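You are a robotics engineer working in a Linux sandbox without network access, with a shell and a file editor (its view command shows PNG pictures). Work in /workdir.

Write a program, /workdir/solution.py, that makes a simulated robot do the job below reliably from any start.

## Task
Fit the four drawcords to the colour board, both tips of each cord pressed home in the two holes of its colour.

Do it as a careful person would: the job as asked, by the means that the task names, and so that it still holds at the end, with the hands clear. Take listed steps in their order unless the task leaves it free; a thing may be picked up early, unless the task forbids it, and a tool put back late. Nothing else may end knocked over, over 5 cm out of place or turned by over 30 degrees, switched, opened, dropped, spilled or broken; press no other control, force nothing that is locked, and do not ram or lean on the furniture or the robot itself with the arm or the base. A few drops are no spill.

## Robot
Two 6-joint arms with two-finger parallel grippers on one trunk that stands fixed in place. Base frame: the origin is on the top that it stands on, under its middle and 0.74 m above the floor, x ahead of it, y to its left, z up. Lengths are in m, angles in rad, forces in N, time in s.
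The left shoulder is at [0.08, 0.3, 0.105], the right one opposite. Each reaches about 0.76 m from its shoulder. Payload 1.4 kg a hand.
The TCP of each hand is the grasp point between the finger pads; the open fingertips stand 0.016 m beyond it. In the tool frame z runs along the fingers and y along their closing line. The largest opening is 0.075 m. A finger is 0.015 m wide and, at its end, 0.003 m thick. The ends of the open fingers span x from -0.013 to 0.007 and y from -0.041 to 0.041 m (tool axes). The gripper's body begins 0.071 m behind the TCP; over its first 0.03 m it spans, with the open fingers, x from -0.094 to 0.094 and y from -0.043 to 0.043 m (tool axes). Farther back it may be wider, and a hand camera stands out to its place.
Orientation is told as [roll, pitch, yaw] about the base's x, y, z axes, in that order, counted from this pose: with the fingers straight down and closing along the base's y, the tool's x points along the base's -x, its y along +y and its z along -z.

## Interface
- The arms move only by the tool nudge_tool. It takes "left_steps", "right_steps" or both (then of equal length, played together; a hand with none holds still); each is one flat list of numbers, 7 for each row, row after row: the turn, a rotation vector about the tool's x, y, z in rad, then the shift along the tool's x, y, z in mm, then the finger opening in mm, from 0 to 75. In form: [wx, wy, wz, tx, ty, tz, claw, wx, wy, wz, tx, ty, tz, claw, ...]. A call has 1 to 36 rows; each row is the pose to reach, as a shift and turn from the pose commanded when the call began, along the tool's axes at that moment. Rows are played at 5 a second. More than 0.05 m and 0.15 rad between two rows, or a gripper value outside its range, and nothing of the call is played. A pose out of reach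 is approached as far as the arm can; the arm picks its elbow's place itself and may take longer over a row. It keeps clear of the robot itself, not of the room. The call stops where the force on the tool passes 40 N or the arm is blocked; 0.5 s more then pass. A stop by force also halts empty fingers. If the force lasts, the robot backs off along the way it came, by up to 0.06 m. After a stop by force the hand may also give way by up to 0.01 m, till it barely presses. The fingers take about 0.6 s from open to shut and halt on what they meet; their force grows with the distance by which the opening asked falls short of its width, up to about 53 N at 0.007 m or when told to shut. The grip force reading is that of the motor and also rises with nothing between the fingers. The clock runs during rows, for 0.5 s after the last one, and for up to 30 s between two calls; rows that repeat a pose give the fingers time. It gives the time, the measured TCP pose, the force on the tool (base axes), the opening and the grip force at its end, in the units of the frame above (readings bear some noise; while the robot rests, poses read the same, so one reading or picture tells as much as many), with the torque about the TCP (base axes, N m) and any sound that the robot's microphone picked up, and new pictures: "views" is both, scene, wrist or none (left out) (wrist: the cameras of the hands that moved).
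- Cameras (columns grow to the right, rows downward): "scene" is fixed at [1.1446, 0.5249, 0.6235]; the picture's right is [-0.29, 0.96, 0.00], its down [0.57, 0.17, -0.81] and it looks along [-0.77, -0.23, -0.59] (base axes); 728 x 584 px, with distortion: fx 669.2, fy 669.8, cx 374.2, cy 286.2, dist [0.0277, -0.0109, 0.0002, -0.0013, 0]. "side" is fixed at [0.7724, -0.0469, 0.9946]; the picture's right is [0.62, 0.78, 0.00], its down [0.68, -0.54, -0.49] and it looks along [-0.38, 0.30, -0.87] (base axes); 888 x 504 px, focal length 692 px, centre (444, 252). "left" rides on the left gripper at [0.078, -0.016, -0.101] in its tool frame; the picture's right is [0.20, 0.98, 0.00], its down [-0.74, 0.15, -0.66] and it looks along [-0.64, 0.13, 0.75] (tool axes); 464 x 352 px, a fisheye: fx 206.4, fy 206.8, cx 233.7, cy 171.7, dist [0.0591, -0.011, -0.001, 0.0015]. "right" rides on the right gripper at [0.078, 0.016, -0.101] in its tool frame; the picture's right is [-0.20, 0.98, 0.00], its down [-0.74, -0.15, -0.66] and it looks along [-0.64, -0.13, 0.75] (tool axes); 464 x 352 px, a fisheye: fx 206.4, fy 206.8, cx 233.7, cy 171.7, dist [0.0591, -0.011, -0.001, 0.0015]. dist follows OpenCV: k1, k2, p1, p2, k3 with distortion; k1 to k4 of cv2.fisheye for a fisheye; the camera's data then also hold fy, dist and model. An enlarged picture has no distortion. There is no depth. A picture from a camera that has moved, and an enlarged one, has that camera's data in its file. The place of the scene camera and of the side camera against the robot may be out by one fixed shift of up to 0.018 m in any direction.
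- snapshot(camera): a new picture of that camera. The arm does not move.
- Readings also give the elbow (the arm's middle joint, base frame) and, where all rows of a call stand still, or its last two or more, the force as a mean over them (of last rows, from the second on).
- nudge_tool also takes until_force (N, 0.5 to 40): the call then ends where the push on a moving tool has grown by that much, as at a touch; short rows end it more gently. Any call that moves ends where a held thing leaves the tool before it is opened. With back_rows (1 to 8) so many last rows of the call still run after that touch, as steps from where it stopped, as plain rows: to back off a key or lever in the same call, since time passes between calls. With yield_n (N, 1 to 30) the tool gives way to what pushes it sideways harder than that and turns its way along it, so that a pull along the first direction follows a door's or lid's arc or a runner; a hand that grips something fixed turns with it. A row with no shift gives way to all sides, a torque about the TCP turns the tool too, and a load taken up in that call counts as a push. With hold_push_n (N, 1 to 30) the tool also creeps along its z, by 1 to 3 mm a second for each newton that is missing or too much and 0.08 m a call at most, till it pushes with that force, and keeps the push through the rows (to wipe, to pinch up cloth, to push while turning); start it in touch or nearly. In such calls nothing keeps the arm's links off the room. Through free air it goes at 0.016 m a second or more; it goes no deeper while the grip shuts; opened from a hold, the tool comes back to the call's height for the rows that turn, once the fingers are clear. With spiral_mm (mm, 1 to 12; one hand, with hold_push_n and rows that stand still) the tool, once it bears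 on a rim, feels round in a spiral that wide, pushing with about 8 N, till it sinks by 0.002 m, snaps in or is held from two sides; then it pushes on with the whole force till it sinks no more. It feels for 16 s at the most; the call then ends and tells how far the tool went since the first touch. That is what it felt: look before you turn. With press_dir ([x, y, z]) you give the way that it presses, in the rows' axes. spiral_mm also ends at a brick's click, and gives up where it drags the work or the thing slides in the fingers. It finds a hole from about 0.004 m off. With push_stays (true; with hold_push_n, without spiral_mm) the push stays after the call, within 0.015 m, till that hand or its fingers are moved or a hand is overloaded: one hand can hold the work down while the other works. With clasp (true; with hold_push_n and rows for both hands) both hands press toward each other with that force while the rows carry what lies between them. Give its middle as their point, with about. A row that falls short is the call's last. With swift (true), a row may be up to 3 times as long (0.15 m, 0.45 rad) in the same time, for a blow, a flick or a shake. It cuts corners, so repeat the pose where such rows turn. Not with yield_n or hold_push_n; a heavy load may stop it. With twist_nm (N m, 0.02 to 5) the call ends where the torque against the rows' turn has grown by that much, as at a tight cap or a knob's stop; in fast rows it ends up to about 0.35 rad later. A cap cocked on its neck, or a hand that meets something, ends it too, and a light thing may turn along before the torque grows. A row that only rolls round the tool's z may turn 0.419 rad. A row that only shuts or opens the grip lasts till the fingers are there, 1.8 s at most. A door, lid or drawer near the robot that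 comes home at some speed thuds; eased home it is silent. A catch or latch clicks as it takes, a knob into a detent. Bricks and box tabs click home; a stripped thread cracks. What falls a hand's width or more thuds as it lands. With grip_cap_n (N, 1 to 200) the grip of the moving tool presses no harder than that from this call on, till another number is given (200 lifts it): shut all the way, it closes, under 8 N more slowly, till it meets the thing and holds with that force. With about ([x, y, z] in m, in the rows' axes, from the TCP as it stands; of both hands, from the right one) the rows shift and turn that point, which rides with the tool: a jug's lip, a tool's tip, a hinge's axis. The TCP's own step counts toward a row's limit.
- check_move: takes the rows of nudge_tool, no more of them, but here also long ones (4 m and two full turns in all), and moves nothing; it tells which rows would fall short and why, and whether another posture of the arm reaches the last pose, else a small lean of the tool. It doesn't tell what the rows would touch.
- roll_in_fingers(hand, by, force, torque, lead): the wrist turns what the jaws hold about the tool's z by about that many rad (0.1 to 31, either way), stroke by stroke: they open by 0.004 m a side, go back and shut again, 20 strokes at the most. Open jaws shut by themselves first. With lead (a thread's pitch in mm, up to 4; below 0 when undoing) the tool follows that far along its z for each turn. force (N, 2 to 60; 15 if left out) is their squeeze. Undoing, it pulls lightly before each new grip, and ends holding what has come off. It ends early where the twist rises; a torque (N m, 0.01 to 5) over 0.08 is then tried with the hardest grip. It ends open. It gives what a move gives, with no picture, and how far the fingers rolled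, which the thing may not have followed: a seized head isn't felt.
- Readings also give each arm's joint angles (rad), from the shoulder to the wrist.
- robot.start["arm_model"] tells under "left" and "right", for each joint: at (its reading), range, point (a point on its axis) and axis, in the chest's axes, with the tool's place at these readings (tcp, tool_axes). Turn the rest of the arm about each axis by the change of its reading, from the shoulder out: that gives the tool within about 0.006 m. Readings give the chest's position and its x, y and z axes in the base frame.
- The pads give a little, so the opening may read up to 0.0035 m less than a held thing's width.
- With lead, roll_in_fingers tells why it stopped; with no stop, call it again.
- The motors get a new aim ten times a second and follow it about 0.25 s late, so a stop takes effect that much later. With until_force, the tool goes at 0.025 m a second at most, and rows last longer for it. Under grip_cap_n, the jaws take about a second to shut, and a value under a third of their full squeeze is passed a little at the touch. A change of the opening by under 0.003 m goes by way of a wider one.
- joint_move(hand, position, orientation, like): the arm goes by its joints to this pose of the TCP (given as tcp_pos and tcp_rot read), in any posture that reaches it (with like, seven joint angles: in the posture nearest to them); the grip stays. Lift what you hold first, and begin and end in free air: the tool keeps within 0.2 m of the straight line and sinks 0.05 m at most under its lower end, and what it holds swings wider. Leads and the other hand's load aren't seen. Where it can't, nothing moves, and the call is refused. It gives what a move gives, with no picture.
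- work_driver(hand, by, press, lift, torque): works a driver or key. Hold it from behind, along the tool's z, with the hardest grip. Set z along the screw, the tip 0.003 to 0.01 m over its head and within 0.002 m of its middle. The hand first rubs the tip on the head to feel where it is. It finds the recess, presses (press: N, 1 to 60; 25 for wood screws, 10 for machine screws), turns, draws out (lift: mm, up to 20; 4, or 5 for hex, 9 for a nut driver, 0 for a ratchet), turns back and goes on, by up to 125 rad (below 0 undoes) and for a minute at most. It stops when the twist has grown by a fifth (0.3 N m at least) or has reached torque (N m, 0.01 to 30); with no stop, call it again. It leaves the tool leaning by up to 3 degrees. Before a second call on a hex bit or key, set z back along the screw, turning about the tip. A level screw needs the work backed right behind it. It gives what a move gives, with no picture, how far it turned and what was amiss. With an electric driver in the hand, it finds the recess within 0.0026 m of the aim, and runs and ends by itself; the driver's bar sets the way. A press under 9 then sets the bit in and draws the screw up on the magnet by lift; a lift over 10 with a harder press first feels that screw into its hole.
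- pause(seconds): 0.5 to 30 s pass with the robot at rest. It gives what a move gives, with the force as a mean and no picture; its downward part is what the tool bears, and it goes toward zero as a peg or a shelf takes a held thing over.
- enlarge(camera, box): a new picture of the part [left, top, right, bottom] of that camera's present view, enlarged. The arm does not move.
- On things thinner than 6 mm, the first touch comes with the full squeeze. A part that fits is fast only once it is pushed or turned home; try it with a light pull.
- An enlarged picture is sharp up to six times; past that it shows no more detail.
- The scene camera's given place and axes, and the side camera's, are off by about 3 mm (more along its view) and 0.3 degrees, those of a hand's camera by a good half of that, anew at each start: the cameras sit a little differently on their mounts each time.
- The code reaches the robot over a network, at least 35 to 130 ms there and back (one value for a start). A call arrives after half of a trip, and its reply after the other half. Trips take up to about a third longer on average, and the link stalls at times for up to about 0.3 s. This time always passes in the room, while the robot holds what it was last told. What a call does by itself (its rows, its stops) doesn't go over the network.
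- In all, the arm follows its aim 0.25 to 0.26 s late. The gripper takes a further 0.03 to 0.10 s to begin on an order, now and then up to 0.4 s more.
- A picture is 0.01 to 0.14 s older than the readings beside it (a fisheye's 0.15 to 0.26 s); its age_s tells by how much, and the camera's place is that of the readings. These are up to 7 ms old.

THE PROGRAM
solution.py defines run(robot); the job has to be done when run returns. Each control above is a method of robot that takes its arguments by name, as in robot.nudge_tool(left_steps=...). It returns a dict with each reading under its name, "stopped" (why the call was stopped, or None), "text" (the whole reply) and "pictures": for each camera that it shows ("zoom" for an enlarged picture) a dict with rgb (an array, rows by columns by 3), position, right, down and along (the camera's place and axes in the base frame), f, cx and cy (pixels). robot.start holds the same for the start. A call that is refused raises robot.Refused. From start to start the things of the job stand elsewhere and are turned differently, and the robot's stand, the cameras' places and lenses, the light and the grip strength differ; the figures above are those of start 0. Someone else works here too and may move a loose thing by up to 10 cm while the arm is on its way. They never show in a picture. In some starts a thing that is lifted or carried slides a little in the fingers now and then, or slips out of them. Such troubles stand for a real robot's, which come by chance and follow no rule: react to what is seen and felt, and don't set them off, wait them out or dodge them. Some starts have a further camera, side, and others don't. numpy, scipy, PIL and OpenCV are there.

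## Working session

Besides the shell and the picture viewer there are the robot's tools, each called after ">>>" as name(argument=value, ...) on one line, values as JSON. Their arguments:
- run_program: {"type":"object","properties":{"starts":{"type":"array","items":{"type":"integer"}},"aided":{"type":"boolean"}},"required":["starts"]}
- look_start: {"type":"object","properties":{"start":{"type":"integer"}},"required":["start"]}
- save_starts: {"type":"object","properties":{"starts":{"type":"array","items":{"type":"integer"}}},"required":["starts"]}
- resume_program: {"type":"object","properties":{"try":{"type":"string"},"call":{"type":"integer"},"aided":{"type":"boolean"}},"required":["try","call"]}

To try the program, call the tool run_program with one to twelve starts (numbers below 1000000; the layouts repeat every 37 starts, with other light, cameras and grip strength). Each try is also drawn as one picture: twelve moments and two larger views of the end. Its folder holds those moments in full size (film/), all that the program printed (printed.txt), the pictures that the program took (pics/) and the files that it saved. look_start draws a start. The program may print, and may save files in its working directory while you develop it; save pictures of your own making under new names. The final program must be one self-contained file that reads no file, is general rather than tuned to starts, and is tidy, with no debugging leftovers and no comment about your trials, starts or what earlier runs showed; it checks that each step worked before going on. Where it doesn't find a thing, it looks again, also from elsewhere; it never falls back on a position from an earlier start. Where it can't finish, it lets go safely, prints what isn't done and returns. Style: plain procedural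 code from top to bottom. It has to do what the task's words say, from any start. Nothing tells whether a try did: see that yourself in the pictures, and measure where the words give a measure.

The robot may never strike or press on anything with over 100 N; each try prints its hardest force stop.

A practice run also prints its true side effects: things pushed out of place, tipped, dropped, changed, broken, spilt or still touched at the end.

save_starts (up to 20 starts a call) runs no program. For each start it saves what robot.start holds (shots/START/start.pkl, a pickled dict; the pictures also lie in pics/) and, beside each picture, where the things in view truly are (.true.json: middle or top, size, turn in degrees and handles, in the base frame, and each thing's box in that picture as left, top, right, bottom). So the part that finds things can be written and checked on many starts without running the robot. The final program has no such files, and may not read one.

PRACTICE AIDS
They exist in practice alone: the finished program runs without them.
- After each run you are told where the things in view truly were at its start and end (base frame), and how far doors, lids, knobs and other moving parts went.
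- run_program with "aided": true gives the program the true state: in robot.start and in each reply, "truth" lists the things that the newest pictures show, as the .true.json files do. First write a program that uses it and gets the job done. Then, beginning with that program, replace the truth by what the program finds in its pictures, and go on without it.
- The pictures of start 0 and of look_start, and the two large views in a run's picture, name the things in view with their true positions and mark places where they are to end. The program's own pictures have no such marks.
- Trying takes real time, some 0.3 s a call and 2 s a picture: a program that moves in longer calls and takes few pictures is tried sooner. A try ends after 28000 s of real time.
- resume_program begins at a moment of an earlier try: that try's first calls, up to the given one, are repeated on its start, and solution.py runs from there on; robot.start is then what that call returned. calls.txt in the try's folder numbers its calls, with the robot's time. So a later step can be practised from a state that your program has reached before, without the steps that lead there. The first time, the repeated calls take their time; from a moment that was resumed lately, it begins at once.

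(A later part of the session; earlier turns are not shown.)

```bash
cd /workdir && ls -la . src dev runs | head -120 && wc -l src/*.py dev/*.py
```

```text
.:
total 88
drwxr-xr-x  9 agent agent  4096 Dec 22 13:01 .
drwxr-xr-x 22 root  root   4096 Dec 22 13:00 ..
drwxr-xr-x  2 agent agent  4096 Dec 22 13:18 dev
drwxr-xr-x  2 agent agent  4096 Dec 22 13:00 pics
drwxr-xr-x 19 agent agent  4096 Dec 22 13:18 runs
drwxr-xr-x 39 agent agent  4096 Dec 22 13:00 shots
-rw-r--r--  1 agent agent 52873 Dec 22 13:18 solution.py
drwxr-xr-x  2 agent agent  4096 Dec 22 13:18 src
drwxr-xr-x  3 agent agent  4096 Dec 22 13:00 start0
drwxr-xr-x  2 agent agent  4096 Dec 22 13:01 viz

dev:
total 116
drwxr-xr-x 2 agent agent 4096 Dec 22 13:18 .
drwxr-xr-x 9 agent agent 4096 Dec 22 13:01 ..
-rw-r--r-- 1 agent agent  871 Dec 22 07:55 a1.py
-rw-r--r-- 1 agent agent 1564 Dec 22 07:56 a2.py
-rw-r--r-- 1 agent agent 1321 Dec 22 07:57 a3.py
-rw-r--r-- 1 agent agent 2757 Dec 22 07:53 base.py
-rw-r--r-- 1 agent agent  698 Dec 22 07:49 e1.py
-rw-r--r-- 1 agent agent 2143 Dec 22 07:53 e2.py
-rw-r--r-- 1 agent agent  756 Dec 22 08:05 e3.py
-rw-r--r-- 1 agent agent  582 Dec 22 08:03 e4.py
-rw-r--r-- 1 agent agent  819 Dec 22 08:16 e5.py
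-rw-r--r-- 1 agent agent 1832 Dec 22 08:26 e6.py
-rw-r--r-- 1 agent agent  240 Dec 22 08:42 e7.py
-rw-r--r-- 1 agent agent  473 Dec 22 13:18 e8.py
-rw-r--r-- 1 agent agent 2358 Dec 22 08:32 ld.py
-rw-r--r-- 1 agent agent 3892 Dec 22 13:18 log.py
-rw-r--r-- 1 agent agent  966 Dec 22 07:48 montage.py
-rw-r--r-- 1 agent agent 5459 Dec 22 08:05 mot0.py
-rw-r--r-- 1 agent agent 1586 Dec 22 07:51 reach.py
-rw-r--r-- 1 agent agent 1030 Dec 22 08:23 t1.py
-rw-r--r-- 1 agent agent  872 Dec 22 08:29 t2.py
-rw-r--r-- 1 agent agent  871 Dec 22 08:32 t3.py
-rw-r--r-- 1 agent agent  476 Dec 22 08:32 t4.py
-rw-r--r-- 1 agent agent  888 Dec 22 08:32 t5.py
-rw-r--r-- 1 agent agent 1880 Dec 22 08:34 t6.py
-rw-r--r-- 1 agent agent  593 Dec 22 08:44 t7.py
-rw-r--r-- 1 agent agent  755 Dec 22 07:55 tools.py
-rw-r--r-- 1 agent agent 4043 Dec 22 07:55 vis0.py

runs:
total 76
drwxr-xr-x 19 agent agent 4096 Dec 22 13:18 .
drwxr-xr-x  9 agent agent 4096 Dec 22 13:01 ..
drwxr-xr-x  2 agent agent 4096 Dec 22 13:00 003_start0
drwxr-xr-x  2 agent agent 4096 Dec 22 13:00 004_start1
drwxr-xr-x  2 agent agent 4096 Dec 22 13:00 005_start0
drwxr-xr-x  2 agent agent 4096 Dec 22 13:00 006_start0
drwxr-xr-x  2 agent agent 4096 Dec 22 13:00 007_start0
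drwxr-xr-x  2 agent agent 4096 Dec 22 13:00 008_start0
drwxr-xr-x  2 agent agent 4096 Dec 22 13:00 009_start0
drwxr-xr-x  2 agent agent 4096 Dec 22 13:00 010_start0
drwxr-xr-x  2 agent agent 4096 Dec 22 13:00 011_start0
drwxr-xr-x  2 agent agent 4096 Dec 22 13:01 012_start0
drwxr-xr-x  2 agent agent 4096 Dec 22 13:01 012_start17
drwxr-xr-x  2 agent agent 4096 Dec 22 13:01 012_start27
drwxr-xr-x  2 agent agent 4096 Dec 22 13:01 013_start0
drwxr-xr-x  2 agent agent 4096 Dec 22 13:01 013_start24
drwxr-xr-x  2 agent agent 4096 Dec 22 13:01 013_start34
drwxr-xr-x  2 agent agent 4096 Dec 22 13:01 013_start36
drwxr-xr-x  4 agent agent 4096 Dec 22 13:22 014_start0

src:
total 64
drwxr-xr-x 2 agent agent  4096 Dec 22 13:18 .
drwxr-xr-x 9 agent agent  4096 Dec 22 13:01 ..
-rw-r--r-- 1 agent agent  2916 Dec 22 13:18 p1_head.py
-rw-r--r-- 1 agent agent  3975 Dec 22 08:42 p2_arm.py
-rw-r--r-- 1 agent agent  3707 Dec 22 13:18 p3_cam.py
-rw-r--r-- 1 agent agent  7333 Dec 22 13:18 p4_board.py
-rw-r--r-- 1 agent agent  8047 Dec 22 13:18 p5_move.py
-rw-r--r-- 1 agent agent  6851 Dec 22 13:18 p6_tips.py
-rw-r--r-- 1 agent agent  2027 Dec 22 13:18 p7_start.py
-rw-r--r-- 1 agent agent 13652 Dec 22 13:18 p8_task.py
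   87 src/p1_head.py
   94 src/p2_arm.py
   74 src/p3_cam.py
  151 src/p4_board.py
  177 src/p5_move.py
  129 src/p6_tips.py
   43 src/p7_start.py
  298 src/p8_task.py
   15 dev/a1.py
   31 dev/a2.py
   18 dev/a3.py
   58 dev/base.py
   14 dev/e1.py
   31 dev/e2.py
   11 dev/e3.py
    6 dev/e4.py
   12 dev/e5.py
   29 dev/e6.py
    6 dev/e7.py
   11 dev/e8.py
   34 dev/ld.py
   63 dev/log.py
   19 dev/montage.py
  103 dev/mot0.py
   28 dev/reach.py
   15 dev/t1.py
   14 dev/t2.py
   12 dev/t3.py
    9 dev/t4.py
   13 dev/t5.py
   29 dev/t6.py
    9 dev/t7.py
   20 dev/tools.py
   74 dev/vis0.py
 1737 total
```

```bash
cd /workdir && cat src/p1_head.py src/p2_arm.py src/p3_cam.py
```

```text
"""Fit four drawcords to the colour board with the left arm.

Places are given in the board's frame: origin on the table under the board's middle, x along the
row of colours, z up. Lengths are in m, angles in rad unless a name says otherwise.
"""
from types import SimpleNamespace

import cv2
import numpy as np
from scipy.ndimage import map_coordinates, maximum_filter
from scipy.optimize import least_squares
from scipy.spatial import cKDTree
from scipy.spatial.transform import Rotation

UP = np.array([0., 0., 1.])
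DEG = np.pi / 180

# The board: holes 2k and 2k + 1 belong to colour k.
COLOURS = ['green', 'red', 'blue', 'orange']
BOARD_HALF = np.array([.104, .079])
BOARD_TOP = .022
HOLES = np.array([[x, y, BOARD_TOP] for x in (-.075, -.025, .025, .075) for y in (-.045, .045)])
RING = .013

# A cord's tip, measured from its middle along its axis toward the pin.
PIN_END = .016
SHOULDER = .007
PROFILE = np.array([[SHOULDER, .0061], [-.008, .0063], [-.013, .0053], [-.016, .0036]])

CORD_LENGTH = .24

# The chart of the table, and the height taken for anything else that stands on it.
MAP_HALF, MAP_STEP, TALL = .6, .003, .13

# The arm: how far each joint trails its command (rad), and its stiffness (N m/rad).
JOINTS = [0, 1, 3, 4, 5, 6]
LAG = np.array([.0045, .012, .010, .012, .009, .010])
STIFFNESS = np.array([80., 80., 80., 20., 10., 10.])
# Left unused at each end of a joint's range, to stay off the trunk and the stretched postures.
RANGE_INSET = np.array([[1., -1.], [.95, -.02], [.2, -.5], [.02, -.02], [.25, -.25], [.02, -.02]])

# A finger's outline in tool x and z, with its thickness there.
FINGER = np.array([[10, -55, 24], [9, -25, 13], [8, -8, 6], [7, 5, 4], [7, 16, 3], [-5, 16, 3], [-13, 8, 4], [-26, -4, 7],
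                   [-40, -17, 10], [-60, -32, 14], [-75, -41, 16], [-88, -48, 18]]) / 1000
PAD = np.array([.001, 0, .010])
OPEN = .024

S = SimpleNamespace()


# ---------------------------------------------------------------- geometry

def unit(v):
    return v / np.maximum(np.linalg.norm(v, axis=-1, keepdims=True), 1e-12)


def apply(R, v):
    return (R @ np.asarray(v)[..., None])[..., 0]


def rotation(vector):
    return Rotation.from_rotvec(vector).as_matrix()


def rotvec(R):
    return Rotation.from_matrix(R).as_rotvec()


def turn(axis, angle):
    K = np.cross(np.eye(3), axis)
    angle = np.asarray(angle)[..., None, None]
    return np.eye(3) + np.sin(angle) * K + (1 - np.cos(angle)) * (K @ K)


def heading(azimuth):
    return np.stack([np.cos(azimuth), np.sin(azimuth), np.zeros_like(azimuth)], -1)


def leaning(azimuth, lean):
    """Tool axes with the fingers leaning toward an azimuth: camera below if lean > 0, else on top."""
    return turn(UP, azimuth + np.pi * (np.asarray(lean) < 0)) @ turn([0, 1, 0], -np.asarray(lean)) @ np.diag([-1., 1, -1])


def combinations(*values):
    return [g.ravel() for g in np.meshgrid(*values, indexing='ij')]


# ---------------------------------------------------------------- the arm's model

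def chain(q):
    """TCP, tool axes, joint axes and joint places in the base frame."""
    R, shift, axes, points = np.eye(3), np.zeros(3), [], []
    for i in range(6):
        axes.append(R @ S.axis[i])
        points.append(R @ S.point[i] + shift)
        Q = turn(S.axis[i], q[..., i] - S.at[i])
        shift = shift + apply(R, S.point[i] - Q @ S.point[i])
        R = R @ Q
    return R @ S.tcp + shift, R @ S.tool, axes, points


def jacobian(q, place):
    _, _, axes, points = chain(q)
    return np.vstack([np.cross(axes, place - np.array(points)).T, np.array(axes).T])


def load_arm(start):
    """Take the arm's model, restated at the posture where its axes lie along the base's."""
    model = start['arm_model']['left']
    chest = np.array(start['chest position'])
    S.at = np.array(model['at'])[JOINTS]
    S.range = np.array(model['range'])[JOINTS] + RANGE_INSET
    S.axis, S.point = unit(np.array(model['axis'])[JOINTS]), np.array(model['point'])[JOINTS] + chest
    S.tcp = np.array(model['tcp']) + chest
    S.tool = Rotation.from_matrix(np.array(model['tool_axes']).T).as_matrix()
    square = np.array([0, S.at[1], S.at[2], S.at[3] + np.arcsin(S.axis[4, 2]), np.pi / 2, 0])
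    S.tcp, S.tool, S.axis, S.point = map(np.array, chain(square))
    S.at = square
    S.q = np.array(start['left_joint angles'])[JOINTS]
    S.command, S.slack, S.reply = S.q.copy(), 0., start
    picture = start['pictures']['left']
    tool = Rotation.from_euler('xyz', start['left_tcp_rot']).as_matrix() @ np.diag([-1., 1, -1])
    S.mount = (picture['position'] - np.array(start['left_tcp_pos'])) @ tool, tool.T @ camera_axes(picture)


def errors(x=None):
    """The calibration, by name."""
    x = S.calibration if x is None else x
    return SimpleNamespace(offset=x[:6], origin=S.board[:3] + x[6:9], axes=rotation(x[9:12]) @ turn(UP, S.board[3]),
                           camera_shift=x[12:15], camera_turn=x[15:18], backlash=x[18] * np.eye(6)[0])


def tool_pose(q, slack=0., x=None):
    """The true TCP and tool axes at these motor angles."""
    e = errors(x)
    p, R, _, _ = chain(q + e.offset + np.asarray(slack)[..., None] * e.backlash)
    return (p - e.origin) @ e.axes, e.axes.T @ R


def camera_pose(q, slack=0., x=None):
    e = errors(x)
    p, R = tool_pose(q, slack, x)
    return p + R @ (S.mount[0] + e.camera_shift), R @ rotation(e.camera_turn) @ S.mount[1]


def hand():
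    return tool_pose(S.q, S.slack)


def motor_angles(p, R):
    """Motor angles for true tool poses; a place out of reach leaves the elbow past its range."""
    e = errors()
    M = e.axes @ R @ S.tool.T
    wrist = np.array([S.point[5, 0], S.point[0, 1], S.point[4, 2]])
    W = p @ e.axes.T + e.origin + M @ (wrist - S.tcp) - S.point[0]
    swing = np.arctan2(W[..., 1], W[..., 0])
    M = turn(UP, -swing) @ M
    pitch = np.arctan2(M[..., 0, 2], M[..., 2, 2])
    yaw = -np.arcsin(np.clip(M[..., 1, 2], -1, 1))
    roll = np.arctan2(M[..., 1, 0], M[..., 1, 1])
    foot, upper, fore, last = np.diff([*S.point[:4], wrist], axis=0) @ [1, 0, 1j]
    goal = np.hypot(W[..., 0], W[..., 1]) + 1j * W[..., 2] - foot - last * np.exp(-1j * pitch)
    cosine = (abs(goal) ** 2 - abs(upper) ** 2 - abs(fore) ** 2) / (2 * abs(upper * fore))
    elbow = np.angle(fore / upper) + np.arccos(np.clip(cosine, -1, 1))
    shoulder = np.angle((upper + fore * np.exp(-1j * elbow)) / goal)
    q = np.stack([-swing, shoulder, elbow - np.maximum(cosine - 1, 0), pitch - shoulder - elbow, yaw, roll], -1)
    return q + S.at - e.offset


def spare(q):
    """The least angle that any joint has left before the end of its useful range."""
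    return np.minimum(q - S.range[:, 0], S.range[:, 1] - q).min(-1)


def outward(place):
    """The azimuth in which a place lies from the arm's foot."""
    e = errors()
    d = place - (S.point[0] - e.origin) @ e.axes
    return np.arctan2(d[..., 1], d[..., 0])


# ---------------------------------------------------------------- cameras

def camera_axes(picture):
    return Rotation.from_matrix(np.stack([picture['right'], picture['down'], picture['along']], 1)).as_matrix()


def project(view, P):
    """Pixels (column, row) of places."""
    X = (P - view['position']) @ view['axes']
    if view.get('model') == 'fisheye':
        r = np.maximum(np.hypot(X[..., 0], X[..., 1]), 1e-9)
        t = np.arctan2(r, X[..., 2])
        scale = t * np.polyval([*view['dist'][::-1], 1], t * t) / r
        x, y = X[..., 0] * scale, X[..., 1] * scale
    else:
        depth = np.maximum(X[..., 2], 1e-3)
        x, y = np.clip(X[..., 0] / depth, -1.5, 1.5), np.clip(X[..., 1] / depth, -1.5, 1.5)
        if 'dist' in view:
            k1, k2, p1, p2, k3 = view['dist']
            r2 = x * x + y * y
            g = np.polyval([k3, k2, k1, 1], r2)
            x, y = x * g + 2 * p1 * x * y + p2 * (r2 + 2 * x * x), y * g + p1 * (r2 + 2 * y * y) + 2 * p2 * x * y
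    return np.stack([view['cx'] + view['f'] * x, view['cy'] + view.get('fy', view['f']) * y], -1)


def rays(view, pixels):
    xy = (pixels - [view['cx'], view['cy']]) / [view['f'], view.get('fy', view['f'])]
    if view.get('model') == 'fisheye':
        t = bent = np.linalg.norm(xy, axis=1)
        for _ in range(12):
            t = bent / np.polyval([*view['dist'][::-1], 1], t * t)
        return np.c_[unit(xy) * np.sin(t)[:, None], np.cos(t)] @ view['axes'].T
    if 'dist' in view:
        xy = cv2.undistortPoints(xy[:, None], np.eye(3), np.array(view['dist'], float))[:, 0]
    return unit(np.c_[xy, np.ones(len(xy))]) @ view['axes'].T


def sample(image, pixels, order=1):
    return map_coordinates(image, [pixels[..., 1], pixels[..., 0]], order=order)


def make_view(picture, position, axes, balance=None):
    """A picture with its camera's true pose, and each pixel labelled 1 to 4 by colour or marked as pale."""
    rgb = picture['rgb'].astype(np.float32)
    if balance is None:
        high, low = rgb.max(2), rgb.min(2)
        plain = (high < 250) & (high - low <= .35 * high)
        white = np.median(rgb[plain & (high >= np.percentile(high[plain], 65))], 0)
        balance = (np.array([1.04, 1, .93]) / white).astype(np.float32)
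    h, s, v = cv2.split(cv2.cvtColor(rgb * balance, cv2.COLOR_RGB2HSV))
    label = np.zeros(h.shape, np.uint8)
    label[(h > 85) & (h < 170) & (s > .25) & (v > .1)] = 1
    label[((h > 335) | (h < 10)) & (s > .4) & (v > .15)] = 2
    label[(h > 195) & (h < 255) & (s > .3) & (v > .12)] = 3
    label[(h >= 10) & (h < 42) & (s > np.interp(h, [22, 29], [.43, .6])) & (v > .25)] = 4
    pale = (s < np.where((h > 25) & (h < 80), .33, .2)) & (v > .5)
    return dict(picture, position=position, axes=axes, balance=balance, label=label, pale=pale)


def enlarged(view, place, radius):
    """An enlarged view of what lies within a radius of a place, or None if it is out of the picture."""
    rows, columns = view['label'].shape
    u = project(view, place)
    half = np.clip(view['f'] * radius / np.linalg.norm(place - view['position']), columns / 12, rows / 2 - 1)
    if not (0 < u[0] < columns and 0 < u[1] < rows):
        return None
    u = np.clip(u, half, [columns - half, rows - half])
    box = [int(u[0] - half), int(u[1] - half), int(u[0] + half), int(u[1] + half)]
    zoom = S.robot.enlarge(camera=view['camera'], box=box)['pictures']['zoom']
    axes = view['axes'] @ camera_axes(view).T @ camera_axes(zoom)
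    doubt = view.get('doubt', 0) + .005 * max(np.linalg.norm(place) - .1, 0) * (2 if view['camera'] == 'left' else .6)
    return make_view(dict(zoom, camera=view['camera'], doubt=doubt), view['position'], axes, view['balance'])
```

```bash
cd /workdir && cat src/p4_board.py src/p5_move.py
```

```text
# ---------------------------------------------------------------- the board and the calibration

def ring_scores(view, places, step):
    """For each colour, how like a ring of the board the surroundings of each place on a grid are."""
    label = sample(view['label'], project(view, places), 0)
    n = int(.02 / step)
    r = np.hypot(*np.mgrid[-n:n + 1, -n:n + 1]) * step
    inner, outer = r < RING - .001, (r > RING + .002) & (r < .0205)
    kernel = (inner / inner.sum() - outer / outer.sum()).astype(np.float32)
    return [cv2.filter2D((label == k + 1).astype(np.float32), -1, kernel) for k in range(4)]


def search_board(picture):
    """The board's place and turn in the base frame by one picture's own camera data, and a score up to 8."""
    step = .004
    X, Y = np.meshgrid(np.arange(0, .9, step), np.arange(-.3, .9, step), indexing='ij')
    view = make_view(picture, picture['position'], camera_axes(picture))
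    scores = ring_scores(view, np.stack([X, Y, X * 0 + BOARD_TOP], -1), step)
    scores = [cv2.GaussianBlur(maximum_filter(s, 3), (3, 3), 0) for s in scores]
    best = 0, None
    for yaw in np.arange(0, 360, 3) * DEG:
        shifts = np.rint(HOLES @ turn(UP, yaw).T / step).astype(int)
        total = sum(np.roll(scores[k // 2], -shifts[k, :2], (0, 1)) for k in range(8))
        i = total.argmax()
        if total.flat[i] > best[0]:
            best = total.flat[i], np.array([X.flat[i], Y.flat[i], 0, yaw])
    return best


def ring_edges(view, reach):
    """Pixels where a ring's rim meets the white of the board, and the hole of each."""
    radii = RING + np.linspace(-reach, reach, 25)
    spokes = heading(np.arange(40) * np.pi / 20)[:, None] * radii[:, None]
    u = project(view, HOLES[:, None, None] + spokes)
    label, pale = sample(view['label'], u, 0), sample(view['pale'], u, 0)
    white = sample(view['rgb'].min(2).astype(np.float32), u)
    pixels, holes = [], []
    for k, j in zip(*np.nonzero(pale[..., -1])):
        inside = np.nonzero(label[k, j] == k // 2 + 1)[0]
        if len(inside) < 3 or inside[-1] > 20:
            continue
        w = white[k, j]
        low, high = np.median(w[inside]), w[inside[-1]:].max()
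        i = inside[0] + np.argmax(w[inside[0]:] > (low + high) / 2)
        if high > 1.6 * low and w[-1] > .8 * high and i > 0 and w[i] > w[i - 1]:
            share = ((low + high) / 2 - w[i - 1]) / (w[i] - w[i - 1])
            pixels.append(u[k, j, i - 1] * (1 - share) + u[k, j, i] * share)
            holes.append(k)
    return np.array(pixels), np.array(holes, int)


def fit_to_board(view, shift, angle):
    """The camera's pose that puts the rings where the view shows them, or None.

    shift and angle tell how far the view's own pose may be out.
    """
    def moved(x):
        return dict(view, position=view['position'] + x[:3], axes=rotation(x[3:6]) @ view['axes'])

    def misses(x, directions, holes):
        position, directions = view['position'] + x[:3], directions @ rotation(x[3:6]).T
        distance = (BOARD_TOP - position[2]) / directions[:, 2]
        return position + directions * distance[:, None] - HOLES[holes], distance

    def prior(x):
        return np.r_[x[:3] / shift, x[3:6] / angle, x[6] / .5]

    def rim_misses(x):
        miss, distance = misses(x, directions, holes)
        return np.r_[((np.linalg.norm(miss, axis=1) - RING) * view['f'] / distance - x[6]) / .3, prior(x)]

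    x = np.zeros(7)
    if shift > .005:
        X, Y = np.meshgrid(*[np.arange(-.14, .14, .002)] * 2)
        places = np.stack([X, Y, X * 0 + BOARD_TOP], -1)
        scores = ring_scores(view, places, .002)
        near = [scores[k // 2] * (np.linalg.norm(places - HOLES[k], axis=2) < .04) for k in range(8)]
        holes = [k for k in range(8) if near[k].max() > .5]
        if len(holes) < 3:
            return None
        directions = unit(places.reshape(-1, 3)[[near[k].argmax() for k in holes]] - view['position'])
        x = least_squares(lambda x: np.r_[misses(x, directions, holes)[0].ravel() / .0015, prior(x)],
                          x, loss='soft_l1', x_scale=.01).x
    for reach in (.006, .004):
        pixels, holes = ring_edges(moved(x), reach)
        if len(holes) < 30:
            return None
        directions = rays(view, pixels)
        fit = least_squares(rim_misses, x, loss='cauchy', x_scale=.01)
        x = fit.x
    good = abs(rim_misses(x)[:-7]) < 2.5
    if (np.bincount(holes[good], minlength=8) > 10).sum() < 3 or good.mean() < .6:
        return None
    return dict(moved(x), covariance=np.linalg.inv(fit.jac.T @ fit.jac)[:6, :6])


def calibrate():
    """Fit the joints' offsets, the board's pose and the camera's mount to all sights of the board."""
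    spread = np.r_[.01, .02, .02, [.06] * 3, [.03] * 3, .003, .003, .05, [.002] * 3, [.004] * 3, .004]
    q, slack, positions, axes, weights = map(np.array, zip(*S.sights))

    def misfit(x):
        p, R = camera_pose(q, slack, x)
        miss = np.c_[p - positions, rotvec(R @ axes.transpose(0, 2, 1))]
        return np.r_[apply(weights, miss).ravel(), x / spread]

    S.calibration = least_squares(misfit, S.calibration, x_scale=.01, loss='soft_l1', f_scale=2).x


def hand_view():
    """A view from the hand's camera. Where it shows the board, it refines the calibration and S.error.

    S.error is how far the TCP truly lies from where the calibration puts it in this posture.
    """
    picture = dict(S.robot.snapshot(camera='left')['pictures']['left'], camera='left')
    view = make_view(picture, *camera_pose(S.q, S.slack))
    fitted = fit_to_board(view, *((.02, .1) if len(S.sights) < 4 else (.004, .02)))
    S.error = np.zeros(3)
    if fitted is None:
        return dict(view, doubt=.002)
    covariance = fitted['covariance']
    weight = np.linalg.cholesky(np.linalg.inv(.3 * covariance + np.diag([.0004] * 3 + [.002] * 3) ** 2)).T
    S.sights.append((S.q, S.slack, fitted['position'], fitted['axes'], weight))
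    calibrate()
    position, axes = camera_pose(S.q, S.slack)
    model = np.diag([.001] * 3 + [.003] * 3) ** 2
    x = model @ np.linalg.solve(model + covariance, np.r_[fitted['position'] - position, rotvec(fitted['axes'] @ axes.T)])
    S.error = x[:3] + np.cross(x[3:], hand()[0] - position)
    return dict(view, position=position + x[:3], axes=rotation(x[3:]) @ axes, doubt=.0005)


def fixed_views():
    """Views from the fixed cameras; each is placed by the board as soon as it shows enough of it."""
    views = []
    for camera in ('scene', 'side'):
        if camera not in S.robot.start['pictures']:
            continue
        picture = dict(S.robot.snapshot(camera=camera)['pictures'][camera], camera=camera)
        if camera not in S.placed:
            axes = turn(UP, S.board[3])
            view = make_view(picture, (picture['position'] - S.board[:3]) @ axes, axes.T @ camera_axes(picture))
            view = fit_to_board(view, .03, .03)
            zoom = view and enlarged(view, UP * BOARD_TOP, .11)
            fitted = zoom and fit_to_board(zoom, .005, .005)
            if not fitted or np.trace(fitted['covariance'][3:, 3:]) > .003 ** 2:
                continue
            S.placed[camera] = fitted['position'], fitted['axes'] @ zoom['axes'].T @ view['axes']
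        views.append(make_view(dict(picture, doubt=.0005), *S.placed[camera]))
    return views


# ---------------------------------------------------------------- the table and what stands on it

def table_grid():
    X, Y = np.meshgrid(*[np.arange(-MAP_HALF, MAP_HALF, MAP_STEP)] * 2, indexing='ij')
    return np.stack([X, Y, X * 0], -1)


def cell(chart, places):
    i = np.clip(np.rint((places[..., :2] + MAP_HALF) / MAP_STEP).astype(int), 0, len(chart) - 1)
    return chart[i[..., 0], i[..., 1]]


def distance_to(mask):
    return cv2.distanceTransform((~mask).astype(np.uint8), cv2.DIST_L2, 5) * MAP_STEP


def surface(places):
    return BOARD_TOP * (abs(places[..., :2]) < BOARD_HALF).all(-1)


def chart_table(views):
    """Chart the heights to keep above: whatever is not seen to be bare table counts as tall."""
    places = table_grid()
    board = (abs(places[..., :2]) < BOARD_HALF + .003).all(-1)
    around = (abs(places[..., :2]) < BOARD_HALF + .1).all(-1) & ~board
    bare = brown = 0
    for view in views:
        u = project(view, places)
        rgb = np.stack([sample(cv2.blur(view['rgb'][..., i], (2, 2)), u, 0) for i in range(3)], -1) + 1.
        known = around & sample(view['pale'], u, 0)
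        if known.sum() > 500:
            ratio = np.log(rgb / np.median(rgb[known], 0))
            bare = bare + ((abs(ratio.mean(2)) < .3) & (np.ptp(ratio, axis=2) < .12))
            brown = brown + ((ratio.mean(2) > -.9) & (ratio[..., 0] - ratio[..., 2] > .25) & (sample(view['label'], u, 0) == 0))
    free = (bare >= 2) & (bare > brown) | board
    solid = distance_to(distance_to(free) > .022) <= .022
    solid = distance_to(distance_to(solid) > .04) > .04
    S.open_table = distance_to(solid) - distance_to(~solid)
    S.heights = np.where(S.open_table < .012, TALL, BOARD_TOP * board)


def hand_points(opening):
    """Points on the fingers, the gripper's body, the wrist and the camera, in tool axes."""
    fingers = [[x, side * (opening / 2 + share * thick), z] for x, z, thick in FINGER for side in (-1, 1) for share in (0, 1)]
    body = np.stack(combinations([-.094, -.06, -.025, .008], [-.04, 0, .04], [-.071, -.101]), 1)
    wrist = np.stack(combinations([-.08, -.01], [-.03, .03], [-.135, -.17, -.2]), 1)
    cube = np.stack(combinations([-.0125, .0125], [-.0125, .0125], [-.019, .004]), 1) @ S.mount[1].T + S.mount[0]
    bracket = np.linspace([.01, 0, -.14], cube.mean(0), 5)
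    return np.concatenate([fingers, body, wrist, cube, bracket])


def arch(a, b):
    """Points along a cord that stands between two places."""
    rise = np.sqrt(max(CORD_LENGTH ** 2 / 4 - .8 * np.sum((a - b) ** 2) / 2, 1e-4))
    t = np.linspace(0, np.pi, 15)[:, None]
    return (a + b) / 2 + (a - b) / 2 * np.cos(t) + UP * rise * np.sin(t)


def standing_cords(but=None):
    """Points along the cords that stand on the board."""
    points = [np.full((1, 3), 9.)]
    for colour in range(4):
        ends = [HOLES[k] + UP * .02 for k in (2 * colour, 2 * colour + 1) if k in S.seated]
        if ends and colour != but:
            points.append(arch(ends[0], ends[1] if len(ends) == 2 else ends[0] * [1, .3, 1]))
    return np.concatenate(points)


def clearances(p, R, opening, but=None, hanging=0.):
    """For tool poses: the gap to everything rigid (the fingertips may touch), and how deep the hand is among cords."""
    local = hand_points(opening)
    points = p[:, None] + local @ R.transpose(0, 2, 1)
    gaps = points[..., 2] - cell(S.heights, points)
    rigid = np.where(local[:, 2] > .007, gaps + .02 * (gaps > -.002), gaps).min(1)
    for k in S.seated:
        offset = points - HOLES[k]
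        offset[..., 2] = np.maximum(offset[..., 2] - .022, 0)
        rigid = np.minimum(rigid, np.linalg.norm(offset, axis=2).min(1) - .007)
    if hanging:
        points = np.concatenate([points, p[:, None] - UP * np.linspace(0, hanging, 6)[:, None]], 1)
    nearest = cKDTree(standing_cords(but)).query(points, distance_upper_bound=.03)[0].min(1)
    return rigid, np.maximum(.03 - nearest, 0)


# ---------------------------------------------------------------- moving

def note(reply):
    S.reply, S.q = reply, np.array(reply['left_joint angles'])[JOINTS]
    S.slack = np.tanh((S.command[0] - S.q[0]) / .003)
    S.snapped = S.snapped or any('snap' in line or 'click' in line for line in reply['text'].split('\n') if line.startswith('heard'))


def play(waypoints, pace=1., rest=2):
    """Command the motors through these angles and rest there. Tells whether the arm went all the way."""
    path, last = [], S.command
    for q in waypoints:
        p, R, _, _ = chain(np.linspace(last, q, 9))
        rows = max(8 * np.linalg.norm(np.diff(p, axis=0), axis=1).max() / .04,
                   8 * np.linalg.norm(rotvec(R[1:] @ R[:-1].transpose(0, 2, 1)), axis=1).max() / .135,
                   abs(q - last).max() / .15)
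        path += list(np.linspace(last, q, int(rows / pace) + 2)[1:])
        last = q
    path += [last] * rest
    for i in range(0, len(path), 36):
        part = np.array(path[i:i + 36])
        p0, R0, _, _ = chain(S.command)
        p, R, _, _ = chain(part)
        rows = np.c_[rotvec(R0.T @ R), (p - p0) @ R0 * 1000, np.full(len(part), S.opening * 1000)]
        S.command = part[-1]
        note(S.robot.nudge_tool(left_steps=rows.ravel().tolist()))
        if S.reply['stopped'] or 'out of reach' in S.reply['text']:
            S.command, S.adrift = S.q, True
            return False
    return True


def go(waypoints, pace=1., rest=2):
    """Bring the motors through these angles, leading each by as much as it trails in that direction."""
    commands, last, command = [], S.q, S.command
    for q in waypoints:
        step = q - last
        command = np.where(abs(step) > .0012, q + np.where(step > 0, S.lag[0], S.lag[1]), command + step)
        commands.append(command)
        last = q
    if not play(commands, pace, rest):
        return False
    lag = np.clip(S.command - S.q, -2 * LAG, 2 * LAG)
    S.lag += .25 * (lag - S.lag) * np.array([step > .01, step < -.01]) * (rest > 1)
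    return True


def straight(p, R, pace=.5, rest=2):
    p0, R0 = hand()
    t = np.linspace(0, 1, int(np.linalg.norm(p - p0) / .02) + 2)[1:, None]
    return go(within_range(motor_angles(p0 + (p - p0) * t, rotation(rotvec(R @ R0.T) * t) @ R0)), pace, rest)


def within_range(q):
    return np.clip(q, *S.range.T)


def resync():
    """After a stop the commanded pose is unknown; a move by joints to where the arm stands sets it anew."""
    p, R, _, _ = chain(S.q)
    try:
        reply = S.robot.joint_move(hand='left', position=p.tolist(), like=S.reply['left_joint angles'],
                                   orientation=Rotation.from_matrix(R @ np.diag([-1., 1, -1])).as_euler('xyz').tolist())
    except S.robot.Refused:
        return
    S.command, S.adrift = S.q, bool(reply['stopped'])
    note(reply)


def travel(goal, hanging=0., but=None, pace=1.):
    """Go to these motor angles by the lowest way that clears everything, with a cord hanging below if any."""
    p, R = tool_pose(np.array([S.q, goal]))
    options = []
    for level in (0, .1, .14, .18, .22, .26, .3):
        vias = within_range(motor_angles(p + UP * np.maximum(level - p[:, 2:], 0), R))
        path = np.concatenate([np.linspace(S.q, vias[0], 5)[1:], np.linspace(*vias, 24), np.linspace(vias[1], goal, 5)[:-1]])
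        places, axes = tool_pose(path)
        rigid, among = clearances(places, axes, S.opening, but, hanging)
        dragging = np.maximum(hanging - places[:, 2], 0) * np.gradient(np.r_[0, np.cumsum(np.linalg.norm(np.diff(places[:, :2], axis=0), axis=1))])
        options.append((10 * np.maximum(.025 - rigid, 0).sum() + among.sum() + 30 * dragging.sum() + .1 * level, vias))
    vias = min(options, key=lambda option: option[0])[1]
    arrived = go([q for q, end in zip(vias, (S.q, goal)) if abs(q - end).max() > .02] + [goal], pace, 3)
    if S.adrift and clearances(*(a[None] for a in hand()), S.opening)[0][0] > .015:
        resync()
    return arrived


def set_fingers(opening):
    S.opening = opening
    play([], rest=4)
    return S.reply['left_opening']
```

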